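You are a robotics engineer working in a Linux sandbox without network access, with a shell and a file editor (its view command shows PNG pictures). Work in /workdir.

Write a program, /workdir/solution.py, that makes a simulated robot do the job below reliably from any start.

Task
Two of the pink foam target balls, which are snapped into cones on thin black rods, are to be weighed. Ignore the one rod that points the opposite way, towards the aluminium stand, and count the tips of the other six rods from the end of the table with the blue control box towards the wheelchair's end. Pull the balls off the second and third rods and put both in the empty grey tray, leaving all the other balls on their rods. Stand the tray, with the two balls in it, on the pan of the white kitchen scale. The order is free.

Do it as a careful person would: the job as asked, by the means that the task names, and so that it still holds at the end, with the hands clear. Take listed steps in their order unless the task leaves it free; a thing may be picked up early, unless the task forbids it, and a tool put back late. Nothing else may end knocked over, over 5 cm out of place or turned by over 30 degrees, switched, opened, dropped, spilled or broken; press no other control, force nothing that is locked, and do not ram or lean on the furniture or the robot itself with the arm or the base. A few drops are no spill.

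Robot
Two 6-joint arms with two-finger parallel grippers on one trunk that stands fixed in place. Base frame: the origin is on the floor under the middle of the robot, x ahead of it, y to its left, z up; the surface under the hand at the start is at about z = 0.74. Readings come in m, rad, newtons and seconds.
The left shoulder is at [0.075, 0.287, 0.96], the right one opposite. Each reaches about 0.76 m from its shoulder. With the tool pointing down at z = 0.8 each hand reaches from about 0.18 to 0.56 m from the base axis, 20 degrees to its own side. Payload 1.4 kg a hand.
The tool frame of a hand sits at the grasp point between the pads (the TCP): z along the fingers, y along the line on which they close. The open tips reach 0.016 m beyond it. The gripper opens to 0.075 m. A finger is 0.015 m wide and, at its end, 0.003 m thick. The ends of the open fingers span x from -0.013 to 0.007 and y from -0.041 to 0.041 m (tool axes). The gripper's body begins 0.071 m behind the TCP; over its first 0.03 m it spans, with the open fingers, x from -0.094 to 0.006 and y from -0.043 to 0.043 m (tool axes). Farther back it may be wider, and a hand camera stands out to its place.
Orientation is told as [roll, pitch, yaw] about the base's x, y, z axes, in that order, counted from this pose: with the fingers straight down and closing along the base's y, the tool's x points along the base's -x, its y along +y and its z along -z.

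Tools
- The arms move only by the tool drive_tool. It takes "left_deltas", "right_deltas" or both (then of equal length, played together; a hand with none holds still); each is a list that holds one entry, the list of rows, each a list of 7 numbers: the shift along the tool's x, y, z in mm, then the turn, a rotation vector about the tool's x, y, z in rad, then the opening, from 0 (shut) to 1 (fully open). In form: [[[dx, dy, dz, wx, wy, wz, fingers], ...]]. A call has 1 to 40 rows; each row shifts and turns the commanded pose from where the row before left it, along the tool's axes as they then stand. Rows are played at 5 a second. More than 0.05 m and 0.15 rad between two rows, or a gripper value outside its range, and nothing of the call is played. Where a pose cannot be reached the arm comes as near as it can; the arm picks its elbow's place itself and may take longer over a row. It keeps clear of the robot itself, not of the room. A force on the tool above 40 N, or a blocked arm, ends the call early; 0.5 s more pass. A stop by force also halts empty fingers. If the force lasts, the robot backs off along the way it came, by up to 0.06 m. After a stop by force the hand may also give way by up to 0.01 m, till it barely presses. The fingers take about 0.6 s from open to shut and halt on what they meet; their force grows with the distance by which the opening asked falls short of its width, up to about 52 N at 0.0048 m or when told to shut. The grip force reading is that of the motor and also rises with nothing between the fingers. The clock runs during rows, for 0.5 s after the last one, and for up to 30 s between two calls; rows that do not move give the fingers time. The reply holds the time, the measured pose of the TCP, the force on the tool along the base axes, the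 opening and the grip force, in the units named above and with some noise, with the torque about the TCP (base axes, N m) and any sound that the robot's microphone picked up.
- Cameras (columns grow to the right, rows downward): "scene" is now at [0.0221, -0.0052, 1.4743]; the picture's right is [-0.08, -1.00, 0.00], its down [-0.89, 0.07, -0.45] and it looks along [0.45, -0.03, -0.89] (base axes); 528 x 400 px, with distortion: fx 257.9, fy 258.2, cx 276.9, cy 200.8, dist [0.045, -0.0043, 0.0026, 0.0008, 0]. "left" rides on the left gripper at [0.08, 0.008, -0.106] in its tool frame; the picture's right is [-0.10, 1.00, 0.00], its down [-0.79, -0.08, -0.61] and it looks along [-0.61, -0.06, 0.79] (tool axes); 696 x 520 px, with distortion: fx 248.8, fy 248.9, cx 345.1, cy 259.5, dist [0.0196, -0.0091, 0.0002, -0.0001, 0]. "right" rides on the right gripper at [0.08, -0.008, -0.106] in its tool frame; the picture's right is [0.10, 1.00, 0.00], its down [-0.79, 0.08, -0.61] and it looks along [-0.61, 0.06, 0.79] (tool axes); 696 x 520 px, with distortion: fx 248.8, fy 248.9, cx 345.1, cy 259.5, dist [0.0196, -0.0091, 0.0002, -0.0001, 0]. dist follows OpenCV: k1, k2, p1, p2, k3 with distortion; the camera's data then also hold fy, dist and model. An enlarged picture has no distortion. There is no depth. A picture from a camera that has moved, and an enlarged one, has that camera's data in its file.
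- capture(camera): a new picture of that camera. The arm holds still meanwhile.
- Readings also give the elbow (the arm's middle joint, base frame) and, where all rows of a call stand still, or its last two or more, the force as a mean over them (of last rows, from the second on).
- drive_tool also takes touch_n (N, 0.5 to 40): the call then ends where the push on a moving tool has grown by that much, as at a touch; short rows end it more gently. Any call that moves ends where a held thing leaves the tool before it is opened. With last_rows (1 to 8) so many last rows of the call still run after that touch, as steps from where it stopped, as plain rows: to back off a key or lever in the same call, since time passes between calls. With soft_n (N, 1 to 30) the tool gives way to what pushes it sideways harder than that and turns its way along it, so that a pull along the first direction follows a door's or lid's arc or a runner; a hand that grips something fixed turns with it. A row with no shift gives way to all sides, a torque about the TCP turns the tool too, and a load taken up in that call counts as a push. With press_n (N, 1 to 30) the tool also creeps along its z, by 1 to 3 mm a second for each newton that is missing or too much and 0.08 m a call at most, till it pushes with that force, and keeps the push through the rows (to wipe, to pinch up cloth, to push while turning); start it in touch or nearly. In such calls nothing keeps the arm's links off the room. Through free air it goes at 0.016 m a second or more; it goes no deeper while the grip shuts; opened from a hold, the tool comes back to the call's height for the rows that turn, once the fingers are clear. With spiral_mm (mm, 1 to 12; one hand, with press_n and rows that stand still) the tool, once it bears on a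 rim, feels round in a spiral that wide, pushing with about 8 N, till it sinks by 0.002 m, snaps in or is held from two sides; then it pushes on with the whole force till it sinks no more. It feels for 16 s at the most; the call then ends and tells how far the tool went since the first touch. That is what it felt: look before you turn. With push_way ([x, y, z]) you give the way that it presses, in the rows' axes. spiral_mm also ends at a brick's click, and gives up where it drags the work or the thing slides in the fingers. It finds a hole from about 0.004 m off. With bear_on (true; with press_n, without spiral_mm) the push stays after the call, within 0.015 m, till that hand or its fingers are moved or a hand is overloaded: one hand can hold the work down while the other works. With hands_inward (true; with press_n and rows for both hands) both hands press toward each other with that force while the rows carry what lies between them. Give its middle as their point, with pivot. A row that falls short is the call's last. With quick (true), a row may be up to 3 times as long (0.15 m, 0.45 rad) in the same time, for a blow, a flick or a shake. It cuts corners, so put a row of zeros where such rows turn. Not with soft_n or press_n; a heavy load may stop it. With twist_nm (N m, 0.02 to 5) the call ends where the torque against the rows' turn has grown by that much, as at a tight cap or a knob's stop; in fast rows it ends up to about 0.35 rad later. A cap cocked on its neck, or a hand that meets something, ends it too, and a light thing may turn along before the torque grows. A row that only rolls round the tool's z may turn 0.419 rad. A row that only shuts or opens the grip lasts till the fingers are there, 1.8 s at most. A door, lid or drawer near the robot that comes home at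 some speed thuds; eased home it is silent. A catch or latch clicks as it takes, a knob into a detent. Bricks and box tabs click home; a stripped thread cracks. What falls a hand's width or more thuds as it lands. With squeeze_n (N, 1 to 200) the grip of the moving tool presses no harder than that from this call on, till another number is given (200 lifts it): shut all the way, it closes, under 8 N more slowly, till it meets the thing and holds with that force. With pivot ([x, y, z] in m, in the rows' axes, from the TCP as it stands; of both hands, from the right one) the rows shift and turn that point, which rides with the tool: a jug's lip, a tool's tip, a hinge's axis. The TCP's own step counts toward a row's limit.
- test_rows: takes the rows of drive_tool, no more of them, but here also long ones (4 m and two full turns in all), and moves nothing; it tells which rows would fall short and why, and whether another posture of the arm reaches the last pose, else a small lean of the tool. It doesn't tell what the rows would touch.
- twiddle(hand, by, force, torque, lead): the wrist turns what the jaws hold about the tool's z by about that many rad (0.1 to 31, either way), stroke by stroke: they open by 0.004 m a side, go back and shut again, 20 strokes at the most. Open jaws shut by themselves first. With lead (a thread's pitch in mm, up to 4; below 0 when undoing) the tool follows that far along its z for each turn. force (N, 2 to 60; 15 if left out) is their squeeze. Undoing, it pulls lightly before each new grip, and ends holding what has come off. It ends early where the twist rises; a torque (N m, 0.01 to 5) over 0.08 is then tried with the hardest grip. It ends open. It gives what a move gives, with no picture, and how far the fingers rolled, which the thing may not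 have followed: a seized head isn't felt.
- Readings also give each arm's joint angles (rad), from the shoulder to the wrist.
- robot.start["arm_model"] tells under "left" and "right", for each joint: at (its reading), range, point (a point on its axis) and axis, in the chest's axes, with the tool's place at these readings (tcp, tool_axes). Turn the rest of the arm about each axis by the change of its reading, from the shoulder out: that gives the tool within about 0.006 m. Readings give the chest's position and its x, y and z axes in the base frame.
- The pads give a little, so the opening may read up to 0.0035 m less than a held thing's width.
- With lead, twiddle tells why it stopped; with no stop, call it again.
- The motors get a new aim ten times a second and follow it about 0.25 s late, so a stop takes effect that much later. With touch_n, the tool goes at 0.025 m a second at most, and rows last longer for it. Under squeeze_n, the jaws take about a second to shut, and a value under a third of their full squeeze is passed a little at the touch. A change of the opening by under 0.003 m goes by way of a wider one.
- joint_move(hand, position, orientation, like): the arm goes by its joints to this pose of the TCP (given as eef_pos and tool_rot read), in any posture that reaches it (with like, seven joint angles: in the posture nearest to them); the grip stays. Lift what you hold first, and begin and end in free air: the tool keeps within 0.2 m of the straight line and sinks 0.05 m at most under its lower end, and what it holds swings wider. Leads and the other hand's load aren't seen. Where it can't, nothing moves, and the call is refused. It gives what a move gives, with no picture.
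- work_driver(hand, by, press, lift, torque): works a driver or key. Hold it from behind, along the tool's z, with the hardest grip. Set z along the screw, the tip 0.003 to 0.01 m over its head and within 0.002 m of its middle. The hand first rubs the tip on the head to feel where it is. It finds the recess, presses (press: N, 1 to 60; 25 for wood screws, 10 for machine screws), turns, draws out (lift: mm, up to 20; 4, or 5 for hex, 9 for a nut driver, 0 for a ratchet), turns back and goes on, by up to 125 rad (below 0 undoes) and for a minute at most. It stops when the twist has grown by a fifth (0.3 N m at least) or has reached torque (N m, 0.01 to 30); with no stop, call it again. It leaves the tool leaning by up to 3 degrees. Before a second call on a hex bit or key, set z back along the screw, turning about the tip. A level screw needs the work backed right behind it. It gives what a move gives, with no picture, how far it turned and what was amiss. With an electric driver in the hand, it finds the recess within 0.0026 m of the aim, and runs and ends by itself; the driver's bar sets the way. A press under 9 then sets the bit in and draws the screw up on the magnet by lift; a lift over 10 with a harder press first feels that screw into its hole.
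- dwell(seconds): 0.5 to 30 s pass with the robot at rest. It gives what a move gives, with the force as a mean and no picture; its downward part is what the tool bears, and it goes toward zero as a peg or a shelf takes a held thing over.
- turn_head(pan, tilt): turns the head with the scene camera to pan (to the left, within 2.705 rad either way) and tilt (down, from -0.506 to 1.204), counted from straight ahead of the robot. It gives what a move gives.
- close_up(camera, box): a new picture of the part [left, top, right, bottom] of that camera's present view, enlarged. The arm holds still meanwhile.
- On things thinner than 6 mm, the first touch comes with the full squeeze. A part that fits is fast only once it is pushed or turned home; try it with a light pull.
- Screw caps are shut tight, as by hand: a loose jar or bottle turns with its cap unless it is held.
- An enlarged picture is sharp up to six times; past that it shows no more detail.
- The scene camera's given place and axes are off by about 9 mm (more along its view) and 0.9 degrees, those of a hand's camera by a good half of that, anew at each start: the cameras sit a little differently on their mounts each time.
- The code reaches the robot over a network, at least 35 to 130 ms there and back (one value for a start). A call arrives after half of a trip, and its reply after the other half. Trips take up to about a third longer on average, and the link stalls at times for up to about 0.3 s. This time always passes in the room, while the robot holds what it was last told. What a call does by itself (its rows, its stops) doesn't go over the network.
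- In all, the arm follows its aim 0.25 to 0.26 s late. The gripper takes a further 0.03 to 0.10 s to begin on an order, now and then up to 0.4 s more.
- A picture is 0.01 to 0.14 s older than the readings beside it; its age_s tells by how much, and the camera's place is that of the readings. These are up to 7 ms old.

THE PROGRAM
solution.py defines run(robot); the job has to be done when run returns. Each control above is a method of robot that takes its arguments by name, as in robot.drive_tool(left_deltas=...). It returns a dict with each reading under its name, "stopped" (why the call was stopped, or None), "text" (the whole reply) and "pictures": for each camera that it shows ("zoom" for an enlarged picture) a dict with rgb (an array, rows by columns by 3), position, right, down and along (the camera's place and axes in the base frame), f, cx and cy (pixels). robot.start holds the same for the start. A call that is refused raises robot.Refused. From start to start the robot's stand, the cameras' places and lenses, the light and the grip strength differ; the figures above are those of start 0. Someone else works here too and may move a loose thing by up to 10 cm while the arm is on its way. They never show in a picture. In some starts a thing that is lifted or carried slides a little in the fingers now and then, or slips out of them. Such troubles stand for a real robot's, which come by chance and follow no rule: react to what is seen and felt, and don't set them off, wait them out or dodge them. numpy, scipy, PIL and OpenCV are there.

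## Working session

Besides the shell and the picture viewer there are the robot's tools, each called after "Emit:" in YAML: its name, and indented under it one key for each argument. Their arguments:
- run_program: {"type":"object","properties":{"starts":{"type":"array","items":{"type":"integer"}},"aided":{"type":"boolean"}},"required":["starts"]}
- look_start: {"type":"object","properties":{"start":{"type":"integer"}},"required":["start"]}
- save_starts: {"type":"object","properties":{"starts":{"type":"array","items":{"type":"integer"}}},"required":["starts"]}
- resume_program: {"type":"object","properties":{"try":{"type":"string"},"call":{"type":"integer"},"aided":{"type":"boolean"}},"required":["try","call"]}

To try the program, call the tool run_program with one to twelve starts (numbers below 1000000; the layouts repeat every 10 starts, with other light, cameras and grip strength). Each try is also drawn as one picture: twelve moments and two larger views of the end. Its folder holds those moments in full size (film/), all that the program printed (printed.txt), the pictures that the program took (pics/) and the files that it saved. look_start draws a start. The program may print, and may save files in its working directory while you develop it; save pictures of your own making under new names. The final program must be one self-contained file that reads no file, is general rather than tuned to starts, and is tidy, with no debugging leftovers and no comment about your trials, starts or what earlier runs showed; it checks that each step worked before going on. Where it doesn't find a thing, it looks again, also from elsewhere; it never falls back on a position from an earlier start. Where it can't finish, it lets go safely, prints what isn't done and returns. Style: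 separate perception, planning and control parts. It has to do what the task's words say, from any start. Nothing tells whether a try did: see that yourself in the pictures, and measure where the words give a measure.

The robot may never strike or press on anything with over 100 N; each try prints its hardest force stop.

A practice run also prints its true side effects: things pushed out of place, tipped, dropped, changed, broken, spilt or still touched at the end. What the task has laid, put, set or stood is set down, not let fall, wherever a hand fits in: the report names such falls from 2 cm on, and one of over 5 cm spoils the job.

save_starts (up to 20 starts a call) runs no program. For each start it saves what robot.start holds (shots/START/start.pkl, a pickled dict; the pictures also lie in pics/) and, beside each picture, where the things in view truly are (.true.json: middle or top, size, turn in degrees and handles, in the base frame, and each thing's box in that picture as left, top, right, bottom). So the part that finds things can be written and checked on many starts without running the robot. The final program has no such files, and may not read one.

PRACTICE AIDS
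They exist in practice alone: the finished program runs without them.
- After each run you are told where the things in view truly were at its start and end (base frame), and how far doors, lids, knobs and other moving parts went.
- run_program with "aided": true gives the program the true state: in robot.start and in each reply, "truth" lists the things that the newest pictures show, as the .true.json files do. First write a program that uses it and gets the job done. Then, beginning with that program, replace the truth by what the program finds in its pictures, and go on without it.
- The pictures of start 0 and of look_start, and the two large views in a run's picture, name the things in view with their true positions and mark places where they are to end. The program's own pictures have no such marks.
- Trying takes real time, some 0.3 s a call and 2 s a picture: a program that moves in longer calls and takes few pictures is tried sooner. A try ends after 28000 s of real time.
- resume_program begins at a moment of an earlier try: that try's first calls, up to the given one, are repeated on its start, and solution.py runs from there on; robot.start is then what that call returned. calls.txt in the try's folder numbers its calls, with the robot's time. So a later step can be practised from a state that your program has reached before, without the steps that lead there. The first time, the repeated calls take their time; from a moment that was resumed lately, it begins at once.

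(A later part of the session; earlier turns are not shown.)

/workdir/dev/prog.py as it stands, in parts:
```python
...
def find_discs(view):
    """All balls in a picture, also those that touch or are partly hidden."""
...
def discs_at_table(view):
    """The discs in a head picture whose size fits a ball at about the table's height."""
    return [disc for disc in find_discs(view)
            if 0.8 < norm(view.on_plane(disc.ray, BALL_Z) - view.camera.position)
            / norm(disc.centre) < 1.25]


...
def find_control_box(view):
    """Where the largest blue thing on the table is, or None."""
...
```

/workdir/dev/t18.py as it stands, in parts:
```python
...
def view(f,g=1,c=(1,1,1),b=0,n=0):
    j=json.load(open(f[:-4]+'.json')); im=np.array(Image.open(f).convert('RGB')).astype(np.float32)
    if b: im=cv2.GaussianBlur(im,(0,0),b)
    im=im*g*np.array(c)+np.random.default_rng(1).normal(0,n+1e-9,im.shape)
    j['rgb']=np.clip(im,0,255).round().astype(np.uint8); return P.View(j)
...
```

```bash
cd /workdir && cat > dev/t19.py <<'E'
import sys,glob,numpy as np
sys.path.insert(0,'dev'); import prog as P
from t18 import view
rows=[]
for d in sorted(glob.glob('runs/01[0-2]_start*')+glob.glob('runs/00[7-9]_start*')):
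    f=sorted(glob.glob(d+'/pics/*_scene.png'))[1]; v=view(f)
    g=v.rgb[v.pink]
    rows.append((np.percentile(g[:,1],90),np.median(v.brightness),d[5:],f))
rows.sort(reverse=True)
print([(int(r[0]),int(r[1]),r[2]) for r in rows[:8]],'...',[(int(r[0]),int(r[1])) for r in rows[-3:]],len(rows))
for r in rows[:3]:
    print(r[2],[(g,len(P.find_discs(v:=view(r[3],g=g))),len(P.discs_at_table(v)),P.find_control_box(v) is not None) for g in (1.1,1.2,1.3,1.4,1.5,1.6)])
E
python dev/t19.py
```

```text
[(185, 65, '011_start100'), (144, 54, '008_start5'), (144, 54, '007_start5'), (142, 50, '012_start3471'), (141, 50, '009_start13'), (138, 44, '011_start106'), (136, 57, '012_start7785'), (132, 50, '007_start7')] ... [(102, 33), (96, 39), (96, 32)] 41
011_start100 [(1.1, 7, 7, True), (1.2, 7, 7, True), (1.3, 6, 6, True), (1.4, 7, 5, True), (1.5, 3, 3, True), (1.6, 2, 2, True)]
008_start5 [(1.1, 7, 7, True), (1.2, 7, 7, True), (1.3, 7, 7, True), (1.4, 7, 7, True), (1.5, 7, 7, True), (1.6, 7, 7, True)]
007_start5 [(1.1, 7, 7, True), (1.2, 7, 7, True), (1.3, 7, 7, True), (1.4, 7, 7, True), (1.5, 7, 7, True), (1.6, 7, 6, True)]
```

Emit:
save_starts:
  starts: [200,201,202,203,204,205,206,207,208,209,210,211,212,213,214,215,216,217,218,219]

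```text
shots/200: start.pkl, pics/000_scene.true.json, pics/000_right.true.json, pics/000_left.true.json
shots/201: start.pkl, pics/000_scene.true.json, pics/000_right.true.json, pics/000_left.true.json
shots/202: start.pkl, pics/000_scene.true.json, pics/000_right.true.json, pics/000_left.true.json
shots/203: start.pkl, pics/000_scene.true.json, pics/000_right.true.json, pics/000_left.true.json
shots/204: start.pkl, pics/000_scene.true.json, pics/000_right.true.json, pics/000_left.true.json
shots/205: start.pkl, pics/000_scene.true.json, pics/000_right.true.json, pics/000_left.true.json
shots/206: start.pkl, pics/000_scene.true.json, pics/000_right.true.json, pics/000_left.true.json
shots/207: start.pkl, pics/000_scene.true.json, pics/000_right.true.json, pics/000_left.true.json
shots/208: start.pkl, pics/000_scene.true.json, pics/000_right.true.json, pics/000_left.true.json
shots/209: start.pkl, pics/000_scene.true.json, pics/000_right.true.json, pics/000_left.true.json
shots/210: start.pkl, pics/000_scene.true.json, pics/000_right.true.json, pics/000_left.true.json
shots/211: start.pkl, pics/000_scene.true.json, pics/000_right.true.json, pics/000_left.true.json
shots/212: start.pkl, pics/000_scene.true.json, pics/000_right.true.json, pics/000_left.true.json
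shots/213: start.pkl, pics/000_scene.true.json, pics/000_right.true.json, pics/000_left.true.json
shots/214: start.pkl, pics/000_scene.true.json, pics/000_right.true.json, pics/000_left.true.json
shots/215: start.pkl, pics/000_scene.true.json, pics/000_right.true.json, pics/000_left.true.json
shots/216: start.pkl, pics/000_scene.true.json, pics/000_right.true.json, pics/000_left.true.json
shots/217: start.pkl, pics/000_scene.true.json, pics/000_right.true.json, pics/000_left.true.json
shots/218: start.pkl, pics/000_scene.true.json, pics/000_right.true.json, pics/000_left.true.json
shots/219: start.pkl, pics/000_scene.true.json, pics/000_right.true.json, pics/000_left.true.json
```

Emit:
save_starts:
  starts: [220,221,222,223,224,225,226,227,228,229,230,231,232,233,234,235,236,237,238,239]

```text
shots/220: start.pkl, pics/000_scene.true.json, pics/000_right.true.json, pics/000_left.true.json
shots/221: start.pkl, pics/000_scene.true.json, pics/000_right.true.json, pics/000_left.true.json
shots/222: start.pkl, pics/000_scene.true.json, pics/000_right.true.json, pics/000_left.true.json
shots/223: start.pkl, pics/000_scene.true.json, pics/000_right.true.json, pics/000_left.true.json
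shots/224: start.pkl, pics/000_scene.true.json, pics/000_right.true.json, pics/000_left.true.json
shots/225: start.pkl, pics/000_scene.true.json, pics/000_right.true.json, pics/000_left.true.json
shots/226: start.pkl, pics/000_scene.true.json, pics/000_right.true.json, pics/000_left.true.json
shots/227: start.pkl, pics/000_scene.true.json, pics/000_right.true.json, pics/000_left.true.json
shots/228: start.pkl, pics/000_scene.true.json, pics/000_right.true.json, pics/000_left.true.json
shots/229: start.pkl, pics/000_scene.true.json, pics/000_right.true.json, pics/000_left.true.json
shots/230: start.pkl, pics/000_scene.true.json, pics/000_right.true.json, pics/000_left.true.json
shots/231: start.pkl, pics/000_scene.true.json, pics/000_right.true.json, pics/000_left.true.json
shots/232: start.pkl, pics/000_scene.true.json, pics/000_right.true.json, pics/000_left.true.json
shots/233: start.pkl, pics/000_scene.true.json, pics/000_right.true.json, pics/000_left.true.json
shots/234: start.pkl, pics/000_scene.true.json, pics/000_right.true.json, pics/000_left.true.json
shots/235: start.pkl, pics/000_scene.true.json, pics/000_right.true.json, pics/000_left.true.json
shots/236: start.pkl, pics/000_scene.true.json, pics/000_right.true.json, pics/000_left.true.json
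shots/237: start.pkl, pics/000_scene.true.json, pics/000_right.true.json, pics/000_left.true.json
shots/238: start.pkl, pics/000_scene.true.json, pics/000_right.true.json, pics/000_left.true.json
shots/239: start.pkl, pics/000_scene.true.json, pics/000_right.true.json, pics/000_left.true.json
```

Emit:
save_starts:
  starts: [240,241,242,243,244,245,246,247,248,249,250,251,252,253,254,255,256,257,258,259]

```text
shots/240: start.pkl, pics/000_scene.true.json, pics/000_right.true.json, pics/000_left.true.json
shots/241: start.pkl, pics/000_scene.true.json, pics/000_right.true.json, pics/000_left.true.json
shots/242: start.pkl, pics/000_scene.true.json, pics/000_right.true.json, pics/000_left.true.json
shots/243: start.pkl, pics/000_scene.true.json, pics/000_right.true.json, pics/000_left.true.json
shots/244: start.pkl, pics/000_scene.true.json, pics/000_right.true.json, pics/000_left.true.json
shots/245: start.pkl, pics/000_scene.true.json, pics/000_right.true.json, pics/000_left.true.json
shots/246: start.pkl, pics/000_scene.true.json, pics/000_right.true.json, pics/000_left.true.json
shots/247: start.pkl, pics/000_scene.true.json, pics/000_right.true.json, pics/000_left.true.json
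shots/248: start.pkl, pics/000_scene.true.json, pics/000_right.true.json, pics/000_left.true.json
shots/249: start.pkl, pics/000_scene.true.json, pics/000_right.true.json, pics/000_left.true.json
shots/250: start.pkl, pics/000_scene.true.json, pics/000_right.true.json, pics/000_left.true.json
shots/251: start.pkl, pics/000_scene.true.json, pics/000_right.true.json, pics/000_left.true.json
shots/252: start.pkl, pics/000_scene.true.json, pics/000_right.true.json, pics/000_left.true.json
shots/253: start.pkl, pics/000_scene.true.json, pics/000_right.true.json, pics/000_left.true.json
shots/254: start.pkl, pics/000_scene.true.json, pics/000_right.true.json, pics/000_left.true.json
shots/255: start.pkl, pics/000_scene.true.json, pics/000_right.true.json, pics/000_left.true.json
shots/256: start.pkl, pics/000_scene.true.json, pics/000_right.true.json, pics/000_left.true.json
shots/257: start.pkl, pics/000_scene.true.json, pics/000_right.true.json, pics/000_left.true.json
shots/258: start.pkl, pics/000_scene.true.json, pics/000_right.true.json, pics/000_left.true.json
shots/259: start.pkl, pics/000_scene.true.json, pics/000_right.true.json, pics/000_left.true.json
```

```bash
cd /workdir && cat > dev/t20.py <<'E'
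# lighting statistics of saved starts
import sys,glob,numpy as np,cv2
sys.path.insert(0,'dev'); import prog as P
from t18 import view
R={}
for d in sorted(glob.glob('shots/*')+glob.glob('runs/01[12]_start*')):
    for cam in ('scene','left','right'):
        v=view(f'{d}/pics/000_{cam}.png')
        m=cv2.erode(v.pink.astype(np.uint8),np.ones((3,3)))>0
        g=v.rgb[m]
        if len(g)<30: continue
        grey=np.median(v.rgb.reshape(-1,3),axis=0)
        hp=v.rgb.mean(2)-cv2.GaussianBlur(v.rgb.mean(2),(0,0),1.0)
        R.setdefault(cam,[]).append((d.split('/')[1].replace('_start',':'),np.percentile(g[:,1],90),grey[0]/grey[2],2*grey[1]/(grey[0]+grey[2]),np.median(np.abs(hp))/grey.mean()*100,np.percentile(np.abs(hp),99.5)/grey.mean()*100,v.focal))
for cam,r in R.items():
    print(cam,len(r))
    for i,n in ((1,'G90'),(2,'R/B'),(3,'green'),(4,'grain'),(5,'sharp'),(6,'f')):
        s=sorted(r,key=lambda x:x[i]); f=lambda x:f'{x[0]}={x[i]:.3g}'
        print('  ',n,[f(x) for x in s[:3]],'med %.3g'%s[len(s)//2][i],[f(x) for x in s[-4:]])
E
python dev/t20.py
```

```text
scene 102
   G90 ['011:101=99', '011:104=99', '214=100'] med 127 ['211=158', '5=158', '225=166', '011:100=191']
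   R/B ['232=0.893', '234=0.939', '011:108=0.945'] med 1.11 ['254=1.28', '17=1.29', '227=1.29', '237=1.36']
   green ['217=0.958', '4=0.959', '243=0.961'] med 0.991 ['224=1.02', '216=1.03', '1=1.03', '9=1.03']
   grain ['011:100=0.802', '13=0.861', '227=0.91'] med 1.53 ['012:271829=2.99', '256=3.04', '214=3.13', '011:101=3.18']
   sharp ['011:108=40.4', '13=41.7', '251=41.8'] med 62.1 ['011:109=91', '012:777771=93.3', '216=94.3', '234=96.3']
   f ['254=195', '247=195', '4=196'] med 227 ['208=270', '214=273', '9=273', '17=274']
left 102
   G90 ['258=98', '012:104458=107', '18=108'] med 135 ['250=175', '011:107=176', '205=176', '241=178']
   R/B ['222=0.837', '10=0.977', '16=0.979'] med 1.13 ['1=1.27', '247=1.29', '202=1.31', '012:5903=1.45']
   green ['011:107=0.958', '12=0.958', '233=0.961'] med 1 ['214=1.03', '242=1.03', '012:777771=1.04', '9=1.04']
   grain ['012:3471=0.887', '220=0.889', '205=0.924'] med 1.63 ['243=3.13', '012:104458=3.2', '238=3.38', '239=3.45']
   sharp ['208=29.6', '012:3471=31.8', '222=32.4'] med 57.7 ['5=98.9', '9=101', '012:271829=102', '011:102=103']
   f ['011:100=249', '011:101=249', '011:102=249'] med 249 ['6=249', '7=249', '8=249', '9=249']
right 102
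   G90 ['232=109', '7=109', '2=114'] med 140 ['210=172', '012:3471=174', '225=174', '19=181']
   R/B ['011:105=0.932', '210=0.943', '011:108=0.948'] med 1.11 ['249=1.29', '202=1.31', '237=1.31', '012:777771=1.37']
   green ['248=0.943', '208=0.955', '12=0.955'] med 0.989 ['252=1.02', '012:3471=1.02', '9=1.02', '242=1.03']
   grain ['211=0.63', '8=0.756', '202=0.807'] med 1.55 ['206=3.09', '011:107=3.16', '14=3.17', '0=3.22']
   sharp ['8=18.6', '255=19.8', '223=22'] med 45.2 ['243=75.9', '011:107=79', '226=83.3', '012:3471=87.5']
   f ['011:100=249', '011:101=249', '011:102=249'] med 249 ['6=249', '7=249', '8=249', '9=249']
```

Emit:
run_program:
  starts: [232,237,222,214,254,247,208,255,225,248,239,241]

```text
start 232: the program ran to its end; ended at 146 s after 151 calls; force stops 0; side effects: none; picture: runs/016_start232/film.png
truly, at the start (base frame, m): fifth target rod middle [0.617, -0.077, 0.774], turned to 0.0 degrees (shut 0.0, open 8.0); second target rod middle [0.602, 0.104, 0.774], turned to 0.0 degrees (shut 0.0, open 8.0); ball tray middle [0.3, -0.08, 0.757], turned 0.0 degrees; kitchen scale pan top [0.298, 0.22, 0.758], turned -90.0 degrees; kitchen scale middle [0.28, 0.22, 0.749], turned -90.0 degrees; kitchen scale tare button middle [0.194, 0.165, 0.759], slid to -0.0 (shut 0.0, open 0.002); foam ball middle [0.526, 0.099, 0.772], turned -87.0 degrees; foam ball middle [0.52, -0.377, 0.783], turned -57.0 degrees; foam ball middle [0.515, -0.288, 0.77], turned -53.0 degrees; foam ball middle [0.691, 0.213, 0.772], turned -83.0 degrees; foam ball middle [0.558, -0.092, 0.773], turned -75.0 degrees; sixth target rod middle [0.597, -0.327, 0.783], turned to 0.0 degrees (shut 0.0, open 8.0); first target rod middle [0.751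, 0.22, 0.774], turned to -0.0 degrees (shut 0.0, open 8.0)
truly, at the end (base frame, m): fifth target rod middle [0.617, -0.077, 0.774], turned to -0.0 degrees (shut 0.0, open 8.0); second target rod middle [0.602, 0.104, 0.773], turned to 0.0 degrees (shut 0.0, open 8.0); ball tray middle [0.303, 0.219, 0.775], turned 0.0 degrees; foam ball middle [0.302, 0.26, 0.793], turned -148.0 degrees; foam ball middle [0.278, 0.181, 0.794], turned -53.0 degrees; kitchen scale middle [0.28, 0.22, 0.749], turned -90.0 degrees; kitchen scale tare button middle [0.194, 0.165, 0.759], slid to -0.0 (shut 0.0, open 0.002); foam ball middle [0.52, -0.377, 0.783], turned -57.0 degrees; foam ball middle [0.515, -0.288, 0.77], turned -53.0 degrees; tumbler middle [0.495, 0.63, 0.786], turned -90.0 degrees; sixth target rod middle [0.597, -0.327, 0.783], turned to 0.0 degrees (shut 0.0, open 8.0); lid middle [0.63, 0.63, 0.9], turned -60.0 degrees
truly, parts that move: fifth target rod turns from 0 (shut) to 8 (open) degrees: 0 at the start, -0.1 to 0 on the way, -0 at the end; second target rod turns from 0 (shut) to 8 (open) degrees: 0 at the start, -0.1 to 0.1 on the way, 0 at the end; kitchen scale tare button slides from 0 (shut) to 2 (open) mm: -0 at the start, -0 to -0 on the way, -0 at the end; sixth target rod turns from 0 (shut) to 8 (open) degrees: 0 at the start, 0 to 0 on the way, 0 at the end; first target rod turns from 0 (shut) to 8 (open) degrees: -0 at the start, -0 to -0 on the way, -0 at the end; fourth target rod turns from 0 (shut) to 8 (open) degrees: 0 at the start, 0 to 0 on the way, 0 at the end; fifth servo bracket turns from -1 (shut) to 90 (open) degrees: -1.4 at the start, -1.5 to -1.4 on the way, -1.4 at the end; second servo bracket turns from -1 (shut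) to 90 (open) degrees: -1.2 at the start, -1.5 to -0.3 on the way, -1.3 at the end
Done.

start 237: the program ran to its end; ended at 163 s after 156 calls; force stops 0; side effects: none; picture: runs/016_start237/film.png
truly, at the start (base frame, m): fifth target rod middle [0.667, -0.127, 0.774], turned to 0.0 degrees (shut 0.0, open 8.0); second target rod middle [0.652, 0.054, 0.774], turned to 0.0 degrees (shut 0.0, open 8.0); ball tray middle [0.35, -0.13, 0.757], turned 0.0 degrees; kitchen scale pan top [0.348, 0.17, 0.758], turned -90.0 degrees; kitchen scale tare button middle [0.244, 0.115, 0.759], slid to -0.0 (shut 0.0, open 0.002); kitchen scale middle [0.33, 0.17, 0.749], turned -90.0 degrees; foam ball middle [0.608, -0.142, 0.773], turned -75.0 degrees; foam ball middle [0.565, -0.338, 0.77], turned -53.0 degrees; foam ball middle [0.576, 0.049, 0.772], turned -87.0 degrees; fourth target rod middle [0.647, -0.277, 0.772], turned to 0.0 degrees (shut 0.0, open 8.0); foam ball middle [0.57, -0.427, 0.783], turned -57.0 degrees
truly, at the end (base frame, m): fifth target rod middle [0.667, -0.127, 0.774], turned to 0.0 degrees (shut 0.0, open 8.0); second target rod middle [0.652, 0.053, 0.773], turned to -0.0 degrees (shut 0.0, open 8.0); ball tray middle [0.349, 0.169, 0.775], turned 1.0 degrees; kitchen scale pan top [0.348, 0.17, 0.758], turned -90.0 degrees; foam ball middle [0.321, 0.211, 0.793], turned -146.0 degrees; kitchen scale middle [0.33, 0.17, 0.749], turned -90.0 degrees; foam ball middle [0.378, 0.13, 0.794], turned -64.0 degrees; kitchen scale tare button middle [0.244, 0.115, 0.759], slid to -0.0 (shut 0.0, open 0.002); foam ball middle [0.57, -0.427, 0.783], turned -57.0 degrees; foam ball middle [0.565, -0.338, 0.77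], turned -53.0 degrees; tumbler middle [0.545, 0.58, 0.786], turned -90.0 degrees
truly, parts that move: fifth target rod turns from 0 (shut) to 8 (open) degrees: 0 at the start, 0 to 0.7 on the way, 0 at the end; second target rod turns from 0 (shut) to 8 (open) degrees: 0 at the start, -0.1 to 0.3 on the way, -0 at the end; kitchen scale tare button slides from 0 (shut) to 2 (open) mm: -0 at the start, -0 to -0 on the way, -0 at the end; fourth target rod turns from 0 (shut) to 8 (open) degrees: 0 at the start, 0 to 0 on the way, 0 at the end; first target rod turns from 0 (shut) to 8 (open) degrees: -0 at the start, -0 to -0 on the way, -0 at the end; fifth servo bracket turns from -1 (shut) to 90 (open) degrees: -1.4 at the start, -1.8 to -1.4 on the way, -1.4 at the end; second servo bracket turns from -1 (shut) to 90 (open) degrees: -1.2 at the start, -1.4 to 0.8 on the way, -1.4 at the end; fourth servo bracket turns from -1 (shut) to 90 (open) degrees: -1.1 at the start, -1.1 to -1.1 on the way, -1.1 at the end
Done.

start 222: the program ran to its end; ended at 155 s after 153 calls; force stops 0; side effects: none; picture: runs/016_start222/film.png
truly, at the start (base frame, m): fifth target rod middle [0.617, -0.077, 0.774], turned to 0.0 degrees (shut 0.0, open 8.0); second target rod middle [0.602, 0.104, 0.774], turned to 0.0 degrees (shut 0.0, open 8.0); ball tray middle [0.3, -0.08, 0.757], turned 0.0 degrees; kitchen scale pan top [0.298, 0.22, 0.758], turned -90.0 degrees; kitchen scale middle [0.28, 0.22, 0.749], turned -90.0 degrees; kitchen scale tare button middle [0.194, 0.165, 0.759], slid to -0.0 (shut 0.0, open 0.002); foam ball middle [0.526, 0.099, 0.772], turned -87.0 degrees; foam ball middle [0.52, -0.377, 0.783], turned -57.0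 degrees; foam ball middle [0.515, -0.288, 0.77], turned -53.0 degrees; sixth target rod middle [0.597, -0.327, 0.783], turned to 0.0 degrees (shut 0.0, open 8.0); foam ball middle [0.691, 0.213, 0.772], turned -83.0 degrees; foam ball middle [0.558, -0.092, 0.773], turned -75.0 degrees; fourth target rod middle [0.597, -0.227, 0.772], turned to 0.0 degrees (shut 0.0, open 8.0)
truly, at the end (base frame, m): fifth target rod middle [0.617, -0.077, 0.774], turned to 0.0 degrees (shut 0.0, open 8.0); second target rod middle [0.602, 0.104, 0.776], turned to -0.0 degrees (shut 0.0, open 8.0); ball tray middle [0.306, 0.218, 0.775], turned 0.0 degrees; foam ball middle [0.301, 0.258, 0.793], turned -149.0 degrees; foam ball middle [0.284, 0.182, 0.794], turned -53.0 degrees; kitchen scale middle [0.28, 0.22, 0.749], turned -90.0 degrees; kitchen scale tare button middle [0.194, 0.165, 0.759], slid to -0.0 (shut 0.0, open 0.002); foam ball middle [0.52, -0.377, 0.783], turned -57.0 degrees; foam ball middle [0.515, -0.288, 0.77], turned -53.0 degrees; tumbler middle [0.495, 0.63, 0.786], turned -90.0 degrees; sixth target rod middle [0.597, -0.327, 0.783], turned to 0.0 degrees (shut 0.0, open 8.0); lid middle [0.63, 0.63, 0.9], turned -60.0 degrees
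truly, parts that move: fifth target rod turns from 0 (shut) to 8 (open) degrees: 0 at the start, 0 to 0 on the way, 0 at the end; second target rod turns from 0 (shut) to 8 (open) degrees: 0 at the start, -0.3 to 0 on the way, -0 at the end; kitchen scale tare button slides from 0 (shut) to 2 (open) mm: -0 at the start, -0 to -0 on the way, -0 at the end; sixth target rod turns from 0 (shut) to 8 (open) degrees: 0 at the start, 0 to 0 on the way, 0 at the end; fourth target rod turns from 0 (shut) to 8 (open) degrees: 0 at the start, 0 to 0 on the way, 0 at the end; first target rod turns from 0 (shut) to 8 (open) degrees: -0 at the start, -0 to -0 on the way, -0 at the end; fifth servo bracket turns from -1 (shut) to 90 (open) degrees: -1.4 at the start, -1.5 to -1.4 on the way, -1.4 at the end; second servo bracket turns from -1 (shut) to 90 (open) degrees: -1.2 at the start, -1.4 to -0.7 on the way, -0.7 at the end
Done.

start 214: the program ran to its end; ended at 161 s after 155 calls; force stops 0; side effects: none; picture: runs/016_start214/film.png
truly, at the start (base frame, m): fifth target rod middle [0.667, -0.127, 0.774], turned to 0.0 degrees (shut 0.0, open 8.0); second target rod middle [0.652, 0.054, 0.774], turned to 0.0 degrees (shut 0.0, open 8.0); ball tray middle [0.35, -0.13, 0.757], turned 0.0 degrees; kitchen scale pan top [0.348, 0.17, 0.758], turned -90.0 degrees; kitchen scale tare button middle [0.244, 0.115, 0.759], slid to -0.0 (shut 0.0, open 0.002); kitchen scale middle [0.33, 0.17, 0.749], turned -90.0 degrees; foam ball middle [0.576, 0.049, 0.772], turned -87.0 degrees; foam ball middle [0.608, -0.142, 0.773], turned -75.0 degrees; foam ball middle [0.565, -0.338, 0.77], turned -53.0 degrees; fourth target rod middle [0.647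, -0.277, 0.772], turned to 0.0 degrees (shut 0.0, open 8.0); foam ball middle [0.57, -0.427, 0.783], turned -57.0 degrees
truly, at the end (base frame, m): fifth target rod middle [0.667, -0.127, 0.774], turned to -0.0 degrees (shut 0.0, open 8.0); second target rod middle [0.652, 0.053, 0.773], turned to -0.0 degrees (shut 0.0, open 8.0); ball tray middle [0.352, 0.169, 0.775], turned 1.0 degrees; kitchen scale pan top [0.348, 0.17, 0.758], turned -90.0 degrees; foam ball middle [0.326, 0.208, 0.793], turned -147.0 degrees; kitchen scale middle [0.33, 0.17, 0.749], turned -90.0 degrees; foam ball middle [0.377, 0.131, 0.794], turned -65.0 degrees; kitchen scale tare button middle [0.244, 0.115, 0.759], slid to -0.0 (shut 0.0, open 0.002); foam ball middle [0.57, -0.427, 0.783], turned -57.0 degrees; foam ball middle [0.565, -0.338, 0.77], turned -53.0 degrees; tumbler middle [0.545, 0.58, 0.786], turned -90.0 degrees
truly, parts that move: fifth target rod turns from 0 (shut) to 8 (open) degrees: 0 at the start, 0 to 0.2 on the way, -0 at the end; second target rod turns from 0 (shut) to 8 (open) degrees: 0 at the start, -0.4 to 0.1 on the way, -0 at the end; kitchen scale tare button slides from 0 (shut) to 2 (open) mm: -0 at the start, -0 to -0 on the way, -0 at the end; fourth target rod turns from 0 (shut) to 8 (open) degrees: 0 at the start, 0 to 0 on the way, 0 at the end; first target rod turns from 0 (shut) to 8 (open) degrees: -0 at the start, -0 to -0 on the way, -0 at the end; fifth servo bracket turns from -1 (shut) to 90 (open) degrees: -1.4 at the start, -1.5 to -1.4 on the way, -1.4 at the end; second servo bracket turns from -1 (shut) to 90 (open) degrees: -1.2 at the start, -1.4 to 0.4 on the way, -1.4 at the end; fourth servo bracket turns from -1 (shut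) to 90 (open) degrees: -1.1 at the start, -1.1 to -1.1 on the way, -1.1 at the end
Done.

start 254: the program ran to its end; ended at 150 s after 148 calls; force stops 0; side effects: none; picture: runs/016_start254/film.png
truly, at the start (base frame, m): fifth target rod middle [0.667, -0.127, 0.774], turned to 0.0 degrees (shut 0.0, open 8.0); second target rod middle [0.652, 0.054, 0.774], turned to 0.0 degrees (shut 0.0, open 8.0); ball tray middle [0.35, -0.13, 0.757], turned 0.0 degrees; kitchen scale pan top [0.348, 0.17, 0.758], turned -90.0 degrees; kitchen scale tare button middle [0.244, 0.115, 0.759], slid to -0.0 (shut 0.0, open 0.002); kitchen scale middle [0.33, 0.17, 0.749], turned -90.0 degrees; foam ball middle [0.576, 0.049, 0.772], turned -87.0 degrees; foam ball middle [0.608, -0.142, 0.773], turned -75.0 degrees; foam ball middle [0.565, -0.338, 0.77], turned -53.0 degrees; fourth target rod middle [0.647, -0.277, 0.772], turned to 0.0 degrees (shut 0.0, open 8.0); foam ball middle [0.57, -0.427, 0.783], turned -57.0 degrees
truly, at the end (base frame, m): fifth target rod middle [0.667, -0.127, 0.774], turned to 0.0 degrees (shut 0.0, open 8.0); second target rod middle [0.652, 0.054, 0.773], turned to 0.0 degrees (shut 0.0, open 8.0); ball tray middle [0.354, 0.168, 0.775], turned 0.0 degrees; kitchen scale pan top [0.348, 0.17, 0.758], turned -90.0 degrees; foam ball middle [0.327, 0.21, 0.793], turned -147.0 degrees; kitchen scale middle [0.33, 0.17, 0.749], turned -90.0 degrees; foam ball middle [0.382, 0.129, 0.794], turned -66.0 degrees; foam ball middle [0.57, -0.427, 0.783], turned -57.0 degrees; kitchen scale tare button middle [0.244, 0.115, 0.759], slid to -0.0 (shut 0.0, open 0.002); foam ball middle [0.565, -0.338, 0.77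], turned -53.0 degrees; tumbler middle [0.545, 0.58, 0.786], turned -90.0 degrees
truly, parts that move: fifth target rod turns from 0 (shut) to 8 (open) degrees: 0 at the start, 0 to 0.2 on the way, 0 at the end; second target rod turns from 0 (shut) to 8 (open) degrees: 0 at the start, -0.1 to 0.3 on the way, 0 at the end; kitchen scale tare button slides from 0 (shut) to 2 (open) mm: -0 at the start, -0 to -0 on the way, -0 at the end; fourth target rod turns from 0 (shut) to 8 (open) degrees: 0 at the start, 0 to 0 on the way, 0 at the end; first target rod turns from 0 (shut) to 8 (open) degrees: -0 at the start, -0 to -0 on the way, -0 at the end; fifth servo bracket turns from -1 (shut) to 90 (open) degrees: -1.4 at the start, -1.4 to -1.4 on the way, -1.4 at the end; second servo bracket turns from -1 (shut) to 90 (open) degrees: -1.2 at the start, -1.7 to 0.3 on the way, -1.4 at the end; fourth servo bracket turns from -1 (shut) to 90 (open) degrees: -1.1 at the start, -1.1 to -1.1 on the way, -1.1 at the end
Done.

start 247: the program ran to its end; ended at 186 s after 173 calls; force stops 0; side effects: none; picture: runs/016_start247/film.png
truly, at the start (base frame, m): fifth target rod middle [0.667, -0.127, 0.774], turned to 0.0 degrees (shut 0.0, open 8.0); second target rod middle [0.652, 0.054, 0.774], turned to 0.0 degrees (shut 0.0, open 8.0); ball tray middle [0.35, -0.13, 0.757], turned 0.0 degrees; kitchen scale pan top [0.348, 0.17, 0.758], turned -90.0 degrees; kitchen scale tare button middle [0.244, 0.115, 0.759], slid to -0.0 (shut 0.0, open 0.002); kitchen scale middle [0.33, 0.17, 0.749], turned -90.0 degrees; foam ball middle [0.576, 0.049, 0.772], turned -87.0 degrees; foam ball middle [0.57, -0.427, 0.783], turned -57.0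 degrees; foam ball middle [0.565, -0.338, 0.77], turned -53.0 degrees
truly, at the end (base frame, m): fifth target rod middle [0.667, -0.127, 0.775], turned to 0.0 degrees (shut 0.0, open 8.0); second target rod middle [0.652, 0.054, 0.773], turned to 0.0 degrees (shut 0.0, open 8.0); ball tray middle [0.353, 0.173, 0.775], turned 0.0 degrees; kitchen scale pan top [0.348, 0.17, 0.758], turned -90.0 degrees; foam ball middle [0.327, 0.189, 0.793], turned -156.0 degrees; kitchen scale middle [0.33, 0.17, 0.749], turned -90.0 degrees; kitchen scale tare button middle [0.244, 0.115, 0.759], slid to -0.0 (shut 0.0, open 0.002); foam ball middle [0.57, -0.427, 0.783], turned -57.0 degrees; foam ball middle [0.379, 0.112, 0.794], turned -48.0 degrees; foam ball middle [0.565, -0.338, 0.77], turned -53.0 degrees; tumbler middle [0.545, 0.58, 0.786], turned -90.0 degrees
truly, parts that move: fifth target rod turns from 0 (shut) to 8 (open) degrees: 0 at the start, 0 to 0.1 on the way, 0 at the end; second target rod turns from 0 (shut) to 8 (open) degrees: 0 at the start, 0 to 0.4 on the way, 0 at the end; kitchen scale tare button slides from 0 (shut) to 2 (open) mm: -0 at the start, -0 to -0 on the way, -0 at the end; first target rod turns from 0 (shut) to 8 (open) degrees: -0 at the start, -0 to -0 on the way, -0 at the end; fourth target rod turns from 0 (shut) to 8 (open) degrees: 0 at the start, 0 to 0 on the way, 0 at the end; fifth servo bracket turns from -1 (shut) to 90 (open) degrees: -1.4 at the start, -1.5 to -1.2 on the way, -1.2 at the end; second servo bracket turns from -1 (shut) to 90 (open) degrees: -1.2 at the start, -1.4 to 0.1 on the way, -1.3 at the end; fourth servo bracket turns from -1 (shut) to 90 (open) degrees: -1.1 at the start, -1.1 to -1.1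 on the way, -1.1 at the end
Setback: the left hand lost its load.
Setback: the left arm stopped: stopped in row 3 (left hand): the held thing left the tool; the commanded pose is now the measured one.
Done.

start 208: the program ran to its end; ended at 153 s after 144 calls; force stops 0; side effects: none; picture: runs/016_start208/film.png
truly, at the start (base frame, m): fifth target rod middle [0.617, -0.077, 0.774], turned to 0.0 degrees (shut 0.0, open 8.0); second target rod middle [0.602, 0.104, 0.774], turned to 0.0 degrees (shut 0.0, open 8.0); ball tray middle [0.3, -0.08, 0.757], turned 0.0 degrees; kitchen scale pan top [0.298, 0.22, 0.758], turned -90.0 degrees; kitchen scale middle [0.28, 0.22, 0.749], turned -90.0 degrees; kitchen scale tare button middle [0.194, 0.165, 0.759], slid to -0.0 (shut 0.0, open 0.002); foam ball middle [0.558, -0.092, 0.773], turned -75.0 degrees; foam ball middle [0.515, -0.288, 0.77], turned -53.0 degrees; foam ball middle [0.526, 0.099, 0.772], turned -87.0 degrees; fourth target rod middle [0.597, -0.227, 0.772], turned to 0.0 degrees (shut 0.0, open 8.0); foam ball middle [0.52, -0.377, 0.783], turned -57.0 degrees; sixth target rod middle [0.597, -0.327, 0.783], turned to 0.0 degrees (shut 0.0, open 8.0)
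truly, at the end (base frame, m): fifth target rod middle [0.617, -0.077, 0.774], turned to 0.0 degrees (shut 0.0, open 8.0); second target rod middle [0.602, 0.104, 0.777], turned to 0.0 degrees (shut 0.0, open 8.0); ball tray middle [0.299, 0.218, 0.775], turned 1.0 degrees; kitchen scale pan top [0.298, 0.22, 0.758], turned -90.0 degrees; foam ball middle [0.296, 0.26, 0.793], turned -148.0 degrees; kitchen scale middle [0.28, 0.22, 0.749], turned -90.0 degrees; foam ball middle [0.275, 0.177, 0.794], turned -52.0 degrees; foam ball middle [0.52, -0.377, 0.783], turned -57.0 degrees; kitchen scale tare button middle [0.194, 0.165, 0.759], slid to -0.0 (shut 0.0, open 0.002); foam ball middle [0.515, -0.288, 0.77], turned -53.0 degrees; tumbler middle [0.495, 0.63, 0.786], turned -90.0 degrees; sixth target rod middle [0.597, -0.327, 0.783], turned to 0.0 degrees (shut 0.0, open 8.0); lid middle [0.63, 0.63, 0.9], turned -60.0 degrees
truly, parts that move: fifth target rod turns from 0 (shut) to 8 (open) degrees: 0 at the start, 0 to 0.1 on the way, 0 at the end; second target rod turns from 0 (shut) to 8 (open) degrees: 0 at the start, -0.1 to 0 on the way, 0 at the end; kitchen scale tare button slides from 0 (shut) to 2 (open) mm: -0 at the start, -0 to -0 on the way, -0 at the end; fourth target rod turns from 0 (shut) to 8 (open) degrees: 0 at the start, 0 to 0 on the way, 0 at the end; sixth target rod turns from 0 (shut) to 8 (open) degrees: 0 at the start, 0 to 0 on the way, 0 at the end; first target rod turns from 0 (shut) to 8 (open) degrees: -0 at the start, -0 to -0 on the way, -0 at the end; fifth servo bracket turns from -1 (shut) to 90 (open) degrees: -1.4 at the start, -1.5 to -1.4 on the way, -1.4 at the end; second servo bracket turns from -1 (shut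) to 90 (open) degrees: -1.2 at the start, -1.5 to -0.5 on the way, -0.5 at the end
Done.

start 255: the program ran to its end; ended at 166 s after 161 calls; force stops 0; side effects: none; picture: runs/016_start255/film.png
truly, at the start (base frame, m): fifth target rod middle [0.617, -0.077, 0.774], turned to 0.0 degrees (shut 0.0, open 8.0); second target rod middle [0.602, 0.104, 0.774], turned to 0.0 degrees (shut 0.0, open 8.0); ball tray middle [0.3, -0.08, 0.757], turned 0.0 degrees; kitchen scale pan top [0.298, 0.22, 0.758], turned -90.0 degrees; kitchen scale middle [0.28, 0.22, 0.749], turned -90.0 degrees; kitchen scale tare button middle [0.194, 0.165, 0.759], slid to -0.0 (shut 0.0, open 0.002); foam ball middle [0.526, 0.099, 0.772], turned -87.0 degrees; foam ball middle [0.52, -0.377, 0.783], turned -57.0 degrees; foam ball middle [0.515, -0.288, 0.77], turned -53.0 degrees; sixth target rod middle [0.597, -0.327, 0.783], turned to 0.0 degrees (shut 0.0, open 8.0); foam ball middle [0.558, -0.092, 0.773], turned -75.0 degrees; fourth target rod middle [0.597, -0.227, 0.772], turned to 0.0 degrees (shut 0.0, open 8.0); foam ball middle [0.691, 0.213, 0.772], turned -83.0 degrees
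truly, at the end (base frame, m): fifth target rod middle [0.617, -0.077, 0.777], turned to 0.0 degrees (shut 0.0, open 8.0); second target rod middle [0.602, 0.103, 0.773], turned to -0.0 degrees (shut 0.0, open 8.0); ball tray middle [0.301, 0.218, 0.775], turned -1.0 degrees; foam ball middle [0.299, 0.261, 0.793], turned -150.0 degrees; foam ball middle [0.276, 0.182, 0.794], turned -52.0 degrees; kitchen scale middle [0.28, 0.22, 0.749], turned -90.0 degrees; foam ball middle [0.52, -0.377, 0.783], turned -57.0 degrees; kitchen scale tare button middle [0.194, 0.165, 0.759], slid to -0.0 (shut 0.0, open 0.002); foam ball middle [0.515, -0.288, 0.77], turned -53.0 degrees; tumbler middle [0.495, 0.63, 0.786], turned -90.0 degrees; sixth target rod middle [0.597, -0.327, 0.783], turned to 0.0 degrees (shut 0.0, open 8.0); lid middle [0.63, 0.63, 0.9], turned -60.0 degrees
truly, parts that move: fifth target rod turns from 0 (shut) to 8 (open) degrees: 0 at the start, -0.2 to 0 on the way, 0 at the end; second target rod turns from 0 (shut) to 8 (open) degrees: 0 at the start, -0.4 to 0 on the way, -0 at the end; kitchen scale tare button slides from 0 (shut) to 2 (open) mm: -0 at the start, -0 to -0 on the way, -0 at the end; sixth target rod turns from 0 (shut) to 8 (open) degrees: 0 at the start, 0 to 0 on the way, 0 at the end; fourth target rod turns from 0 (shut) to 8 (open) degrees: 0 at the start, 0 to 0 on the way, 0 at the end; first target rod turns from 0 (shut) to 8 (open) degrees: -0 at the start, -0 to -0 on the way, -0 at the end; fifth servo bracket turns from -1 (shut) to 90 (open) degrees: -1.4 at the start, -2 to -0.7 on the way, -0.7 at the end; second servo bracket turns from -1 (shut) to 90 (open) degrees: -1.2 at the start, -1.4 to 0.5 on the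 way, -1.3 at the end
Done.

start 225: the program ran to its end; ended at 154 s after 147 calls; force stops 0; side effects: none; picture: runs/016_start225/film.png
truly, at the start (base frame, m): fifth target rod middle [0.617, -0.077, 0.774], turned to 0.0 degrees (shut 0.0, open 8.0); second target rod middle [0.602, 0.104, 0.774], turned to 0.0 degrees (shut 0.0, open 8.0); ball tray middle [0.3, -0.08, 0.757], turned 0.0 degrees; kitchen scale pan top [0.298, 0.22, 0.758], turned -90.0 degrees; kitchen scale middle [0.28, 0.22, 0.749], turned -90.0 degrees; kitchen scale tare button middle [0.194, 0.165, 0.759], slid to -0.0 (shut 0.0, open 0.002); foam ball middle [0.526, 0.099, 0.772], turned -87.0 degrees; foam ball middle [0.558, -0.092, 0.773], turned -75.0 degrees; foam ball middle [0.515, -0.288, 0.77], turned -53.0 degrees; foam ball middle [0.691, 0.213, 0.772], turned -83.0 degrees; fourth target rod middle [0.597, -0.227, 0.772], turned to 0.0 degrees (shut 0.0, open 8.0); foam ball middle [0.52, -0.377, 0.783], turned -57.0 degrees
truly, at the end (base frame, m): fifth target rod middle [0.617, -0.077, 0.774], turned to 0.0 degrees (shut 0.0, open 8.0); second target rod middle [0.602, 0.104, 0.774], turned to 0.0 degrees (shut 0.0, open 8.0); ball tray middle [0.299, 0.217, 0.775], turned -1.0 degrees; kitchen scale pan top [0.298, 0.22, 0.758], turned -90.0 degrees; foam ball middle [0.297, 0.26, 0.793], turned -151.0 degrees; foam ball middle [0.271, 0.179, 0.794], turned -53.0 degrees; kitchen scale middle [0.28, 0.22, 0.749], turned -90.0 degrees; foam ball middle [0.52, -0.377, 0.783], turned -57.0 degrees; kitchen scale tare button middle [0.194, 0.165, 0.759], slid to -0.0 (shut 0.0, open 0.002); foam ball middle [0.515, -0.288, 0.77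], turned -53.0 degrees; tumbler middle [0.495, 0.63, 0.786], turned -90.0 degrees; sixth target rod middle [0.597, -0.327, 0.783], turned to 0.0 degrees (shut 0.0, open 8.0); lid middle [0.63, 0.63, 0.9], turned -60.0 degrees
truly, parts that move: fifth target rod turns from 0 (shut) to 8 (open) degrees: 0 at the start, -0.3 to 0 on the way, 0 at the end; second target rod turns from 0 (shut) to 8 (open) degrees: 0 at the start, -0.1 to 0 on the way, 0 at the end; kitchen scale tare button slides from 0 (shut) to 2 (open) mm: -0 at the start, -0 to -0 on the way, -0 at the end; fourth target rod turns from 0 (shut) to 8 (open) degrees: 0 at the start, 0 to 0 on the way, 0 at the end; sixth target rod turns from 0 (shut) to 8 (open) degrees: 0 at the start, 0 to 0 on the way, 0 at the end; first target rod turns from 0 (shut) to 8 (open) degrees: -0 at the start, -0 to -0 on the way, -0 at the end; fifth servo bracket turns from -1 (shut) to 90 (open) degrees: -1.4 at the start, -1.5 to -1.4 on the way, -1.4 at the end; second servo bracket turns from -1 (shut) to 90 (open) degrees: -1.2 at the start, -1.4 to -1.1 on the way, -1.1 at the end
Done.

start 248: the program ran to its end; ended at 162 s after 158 calls; force stops 0; side effects: none; picture: runs/016_start248/film.png
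truly, at the start (base frame, m): fifth target rod middle [0.617, -0.077, 0.774], turned to 0.0 degrees (shut 0.0, open 8.0); second target rod middle [0.602, 0.104, 0.774], turned to 0.0 degrees (shut 0.0, open 8.0); ball tray middle [0.3, -0.08, 0.757], turned 0.0 degrees; kitchen scale pan top [0.298, 0.22, 0.758], turned -90.0 degrees; kitchen scale middle [0.28, 0.22, 0.749], turned -90.0 degrees; kitchen scale tare button middle [0.194, 0.165, 0.759], slid to -0.0 (shut 0.0, open 0.002); foam ball middle [0.526, 0.099, 0.772], turned -87.0 degrees; foam ball middle [0.52, -0.377, 0.783], turned -57.0 degrees; foam ball middle [0.515, -0.288, 0.77], turned -53.0 degrees; foam ball middle [0.558, -0.092, 0.773], turned -75.0 degrees; sixth target rod middle [0.597, -0.327, 0.783], turned to 0.0 degrees (shut 0.0, open 8.0); foam ball middle [0.691, 0.213, 0.772], turned -83.0 degrees; fourth target rod middle [0.597, -0.227, 0.772], turned to 0.0 degrees (shut 0.0, open 8.0); first target rod middle [0.751, 0.22, 0.774], turned to -0.0 degrees (shut 0.0, open 8.0)
truly, at the end (base frame, m): fifth target rod middle [0.617, -0.077, 0.775], turned to -0.1 degrees (shut 0.0, open 8.0); second target rod middle [0.602, 0.104, 0.773], turned to -0.0 degrees (shut 0.0, open 8.0); ball tray middle [0.299, 0.217, 0.775], turned 0.0 degrees; kitchen scale pan top [0.298, 0.22, 0.758], turned -90.0 degrees; foam ball middle [0.298, 0.259, 0.793], turned -148.0 degrees; kitchen scale middle [0.28, 0.22, 0.749], turned -90.0 degrees; foam ball middle [0.273, 0.175, 0.794], turned -52.0 degrees; foam ball middle [0.52, -0.377, 0.783], turned -57.0 degrees; kitchen scale tare button middle [0.194, 0.165, 0.759], slid to -0.0 (shut 0.0, open 0.002); foam ball middle [0.515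, -0.288, 0.77], turned -53.0 degrees; tumbler middle [0.495, 0.63, 0.786], turned -90.0 degrees; sixth target rod middle [0.597, -0.327, 0.783], turned to 0.0 degrees (shut 0.0, open 8.0); lid middle [0.63, 0.63, 0.9], turned -60.0 degrees
truly, parts that move: fifth target rod turns from 0 (shut) to 8 (open) degrees: 0 at the start, -0.1 to 0.3 on the way, -0.1 at the end; second target rod turns from 0 (shut) to 8 (open) degrees: 0 at the start, 0 to 0 on the way, -0 at the end; kitchen scale tare button slides from 0 (shut) to 2 (open) mm: -0 at the start, -0 to -0 on the way, -0 at the end; sixth target rod turns from 0 (shut) to 8 (open) degrees: 0 at the start, 0 to 0 on the way, 0 at the end; fourth target rod turns from 0 (shut) to 8 (open) degrees: 0 at the start, 0 to 0 on the way, 0 at the end; first target rod turns from 0 (shut) to 8 (open) degrees: -0 at the start, -0 to -0 on the way, -0 at the end; fifth servo bracket turns from -1 (shut) to 90 (open) degrees: -1.4 at the start, -1.6 to -1.2 on the way, -1.2 at the end; second servo bracket turns from -1 (shut) to 90 (open) degrees: -1.2 at the start, -1.3 to -1.2 on the way, -1.3 at the end
Done.

start 239: the program ran to its end; ended at 150 s after 154 calls; force stops 0; side effects: none; picture: runs/016_start239/film.png
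truly, at the start (base frame, m): fifth target rod middle [0.617, -0.127, 0.774], turned to 0.0 degrees (shut 0.0, open 8.0); second target rod middle [0.602, 0.054, 0.774], turned to 0.0 degrees (shut 0.0, open 8.0); ball tray middle [0.3, -0.13, 0.757], turned 0.0 degrees; kitchen scale pan top [0.298, 0.17, 0.758], turned -90.0 degrees; kitchen scale middle [0.28, 0.17, 0.749], turned -90.0 degrees; kitchen scale tare button middle [0.194, 0.115, 0.759], slid to -0.0 (shut 0.0, open 0.002); foam ball middle [0.558, -0.142, 0.773], turned -75.0 degrees; foam ball middle [0.526, 0.049, 0.772], turned -87.0 degrees; foam ball middle [0.515, -0.338, 0.77], turned -53.0 degrees; fourth target rod middle [0.597, -0.277, 0.772], turned to 0.0 degrees (shut 0.0, open 8.0); foam ball middle [0.52, -0.427, 0.783], turned -57.0 degrees; sixth target rod middle [0.597, -0.377, 0.783], turned to 0.0 degrees (shut 0.0, open 8.0); foam ball middle [0.691, 0.163, 0.772], turned -83.0 degrees; foam ball middle [0.7, -0.363, 0.774], turned -77.0 degrees; first target rod middle [0.751, 0.17, 0.774], turned to -0.0 degrees (shut 0.0, open 8.0)
truly, at the end (base frame, m): fifth target rod middle [0.617, -0.127, 0.774], turned to -0.0 degrees (shut 0.0, open 8.0); second target rod middle [0.602, 0.053, 0.773], turned to -0.0 degrees (shut 0.0, open 8.0); ball tray middle [0.308, 0.168, 0.775], turned 2.0 degrees; kitchen scale pan top [0.298, 0.17, 0.758], turned -90.0 degrees; foam ball middle [0.306, 0.208, 0.793], turned -151.0 degrees; foam ball middle [0.52, -0.427, 0.783], turned -57.0 degrees; kitchen scale middle [0.28, 0.17, 0.749], turned -90.0 degrees; foam ball middle [0.515, -0.338, 0.77], turned -53.0 degrees; foam ball middle [0.282, 0.125, 0.794], turned -60.0 degrees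; tumbler middle [0.495, 0.58, 0.786], turned -90.0 degrees; kitchen scale tare button middle [0.194, 0.115, 0.759], slid to -0.0 (shut 0.0, open 0.002); sixth target rod middle [0.597, -0.377, 0.783], turned to 0.0 degrees (shut 0.0, open 8.0); lid middle [0.63, 0.58, 0.9], turned -60.0 degrees; fourth target rod middle [0.597, -0.277, 0.772], turned to 0.0 degrees (shut 0.0, open 8.0)
truly, parts that move: fifth target rod turns from 0 (shut) to 8 (open) degrees: 0 at the start, 0 to 0.5 on the way, -0 at the end; second target rod turns from 0 (shut) to 8 (open) degrees: 0 at the start, -0.2 to 0.2 on the way, -0 at the end; kitchen scale tare button slides from 0 (shut) to 2 (open) mm: -0 at the start, -0 to -0 on the way, -0 at the end; fourth target rod turns from 0 (shut) to 8 (open) degrees: 0 at the start, 0 to 0 on the way, 0 at the end; sixth target rod turns from 0 (shut) to 8 (open) degrees: 0 at the start, 0 to 0 on the way, 0 at the end; first target rod turns from 0 (shut) to 8 (open) degrees: -0 at the start, -0 to -0 on the way, -0 at the end; fifth servo bracket turns from -1 (shut) to 90 (open) degrees: -1.4 at the start, -1.6 to -1.4 on the way, -1.5 at the end; second servo bracket turns from -1 (shut) to 90 (open) degrees: -1.2 at the start, -1.4 to -0.3 on the way, -1.3 at the end
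Done.

start 241: the program ran to its end; ended at 149 s after 145 calls; force stops 0; side effects: none; picture: runs/016_start241/film.png
truly, at the start (base frame, m): fifth target rod middle [0.667, -0.127, 0.774], turned to 0.0 degrees (shut 0.0, open 8.0); second target rod middle [0.652, 0.054, 0.774], turned to 0.0 degrees (shut 0.0, open 8.0); ball tray middle [0.35, -0.13, 0.757], turned 0.0 degrees; kitchen scale pan top [0.348, 0.17, 0.758], turned -90.0 degrees; kitchen scale tare button middle [0.244, 0.115, 0.759], slid to -0.0 (shut 0.0, open 0.002); kitchen scale middle [0.33, 0.17, 0.749], turned -90.0 degrees; foam ball middle [0.608, -0.142, 0.773], turned -75.0 degrees; foam ball middle [0.565, -0.338, 0.77], turned -53.0 degrees; foam ball middle [0.576, 0.049, 0.772], turned -87.0 degrees; fourth target rod middle [0.647, -0.277, 0.772], turned to 0.0 degrees (shut 0.0, open 8.0); foam ball middle [0.57, -0.427, 0.783], turned -57.0 degrees
truly, at the end (base frame, m): fifth target rod middle [0.667, -0.127, 0.774], turned to -0.0 degrees (shut 0.0, open 8.0); second target rod middle [0.652, 0.053, 0.776], turned to -0.0 degrees (shut 0.0, open 8.0); ball tray middle [0.352, 0.169, 0.775], turned 0.0 degrees; kitchen scale pan top [0.348, 0.17, 0.758], turned -90.0 degrees; foam ball middle [0.325, 0.209, 0.793], turned -146.0 degrees; kitchen scale middle [0.33, 0.17, 0.749], turned -90.0 degrees; foam ball middle [0.377, 0.129, 0.794], turned -67.0 degrees; foam ball middle [0.57, -0.427, 0.783], turned -57.0 degrees; kitchen scale tare button middle [0.244, 0.115, 0.759], slid to -0.0 (shut 0.0, open 0.002); foam ball middle [0.565, -0.338, 0.77], turned -53.0 degrees; tumbler middle [0.545, 0.58, 0.786], turned -90.0 degrees
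truly, parts that move: fifth target rod turns from 0 (shut) to 8 (open) degrees: 0 at the start, 0 to 0.1 on the way, -0 at the end; second target rod turns from 0 (shut) to 8 (open) degrees: 0 at the start, 0 to 0 on the way, -0 at the end; kitchen scale tare button slides from 0 (shut) to 2 (open) mm: -0 at the start, -0 to -0 on the way, -0 at the end; fourth target rod turns from 0 (shut) to 8 (open) degrees: 0 at the start, 0 to 0 on the way, 0 at the end; first target rod turns from 0 (shut) to 8 (open) degrees: -0 at the start, -0 to -0 on the way, -0 at the end; fifth servo bracket turns from -1 (shut) to 90 (open) degrees: -1.4 at the start, -1.9 to -1.4 on the way, -1.5 at the end; second servo bracket turns from -1 (shut) to 90 (open) degrees: -1.2 at the start, -1.6 to -0.7 on the way, -0.7 at the end; fourth servo bracket turns from -1 (shut) to 90 (open) degrees: -1.1 at the start, -1.1 to -1.1 on the way, -1.1 at the end
Done.
```

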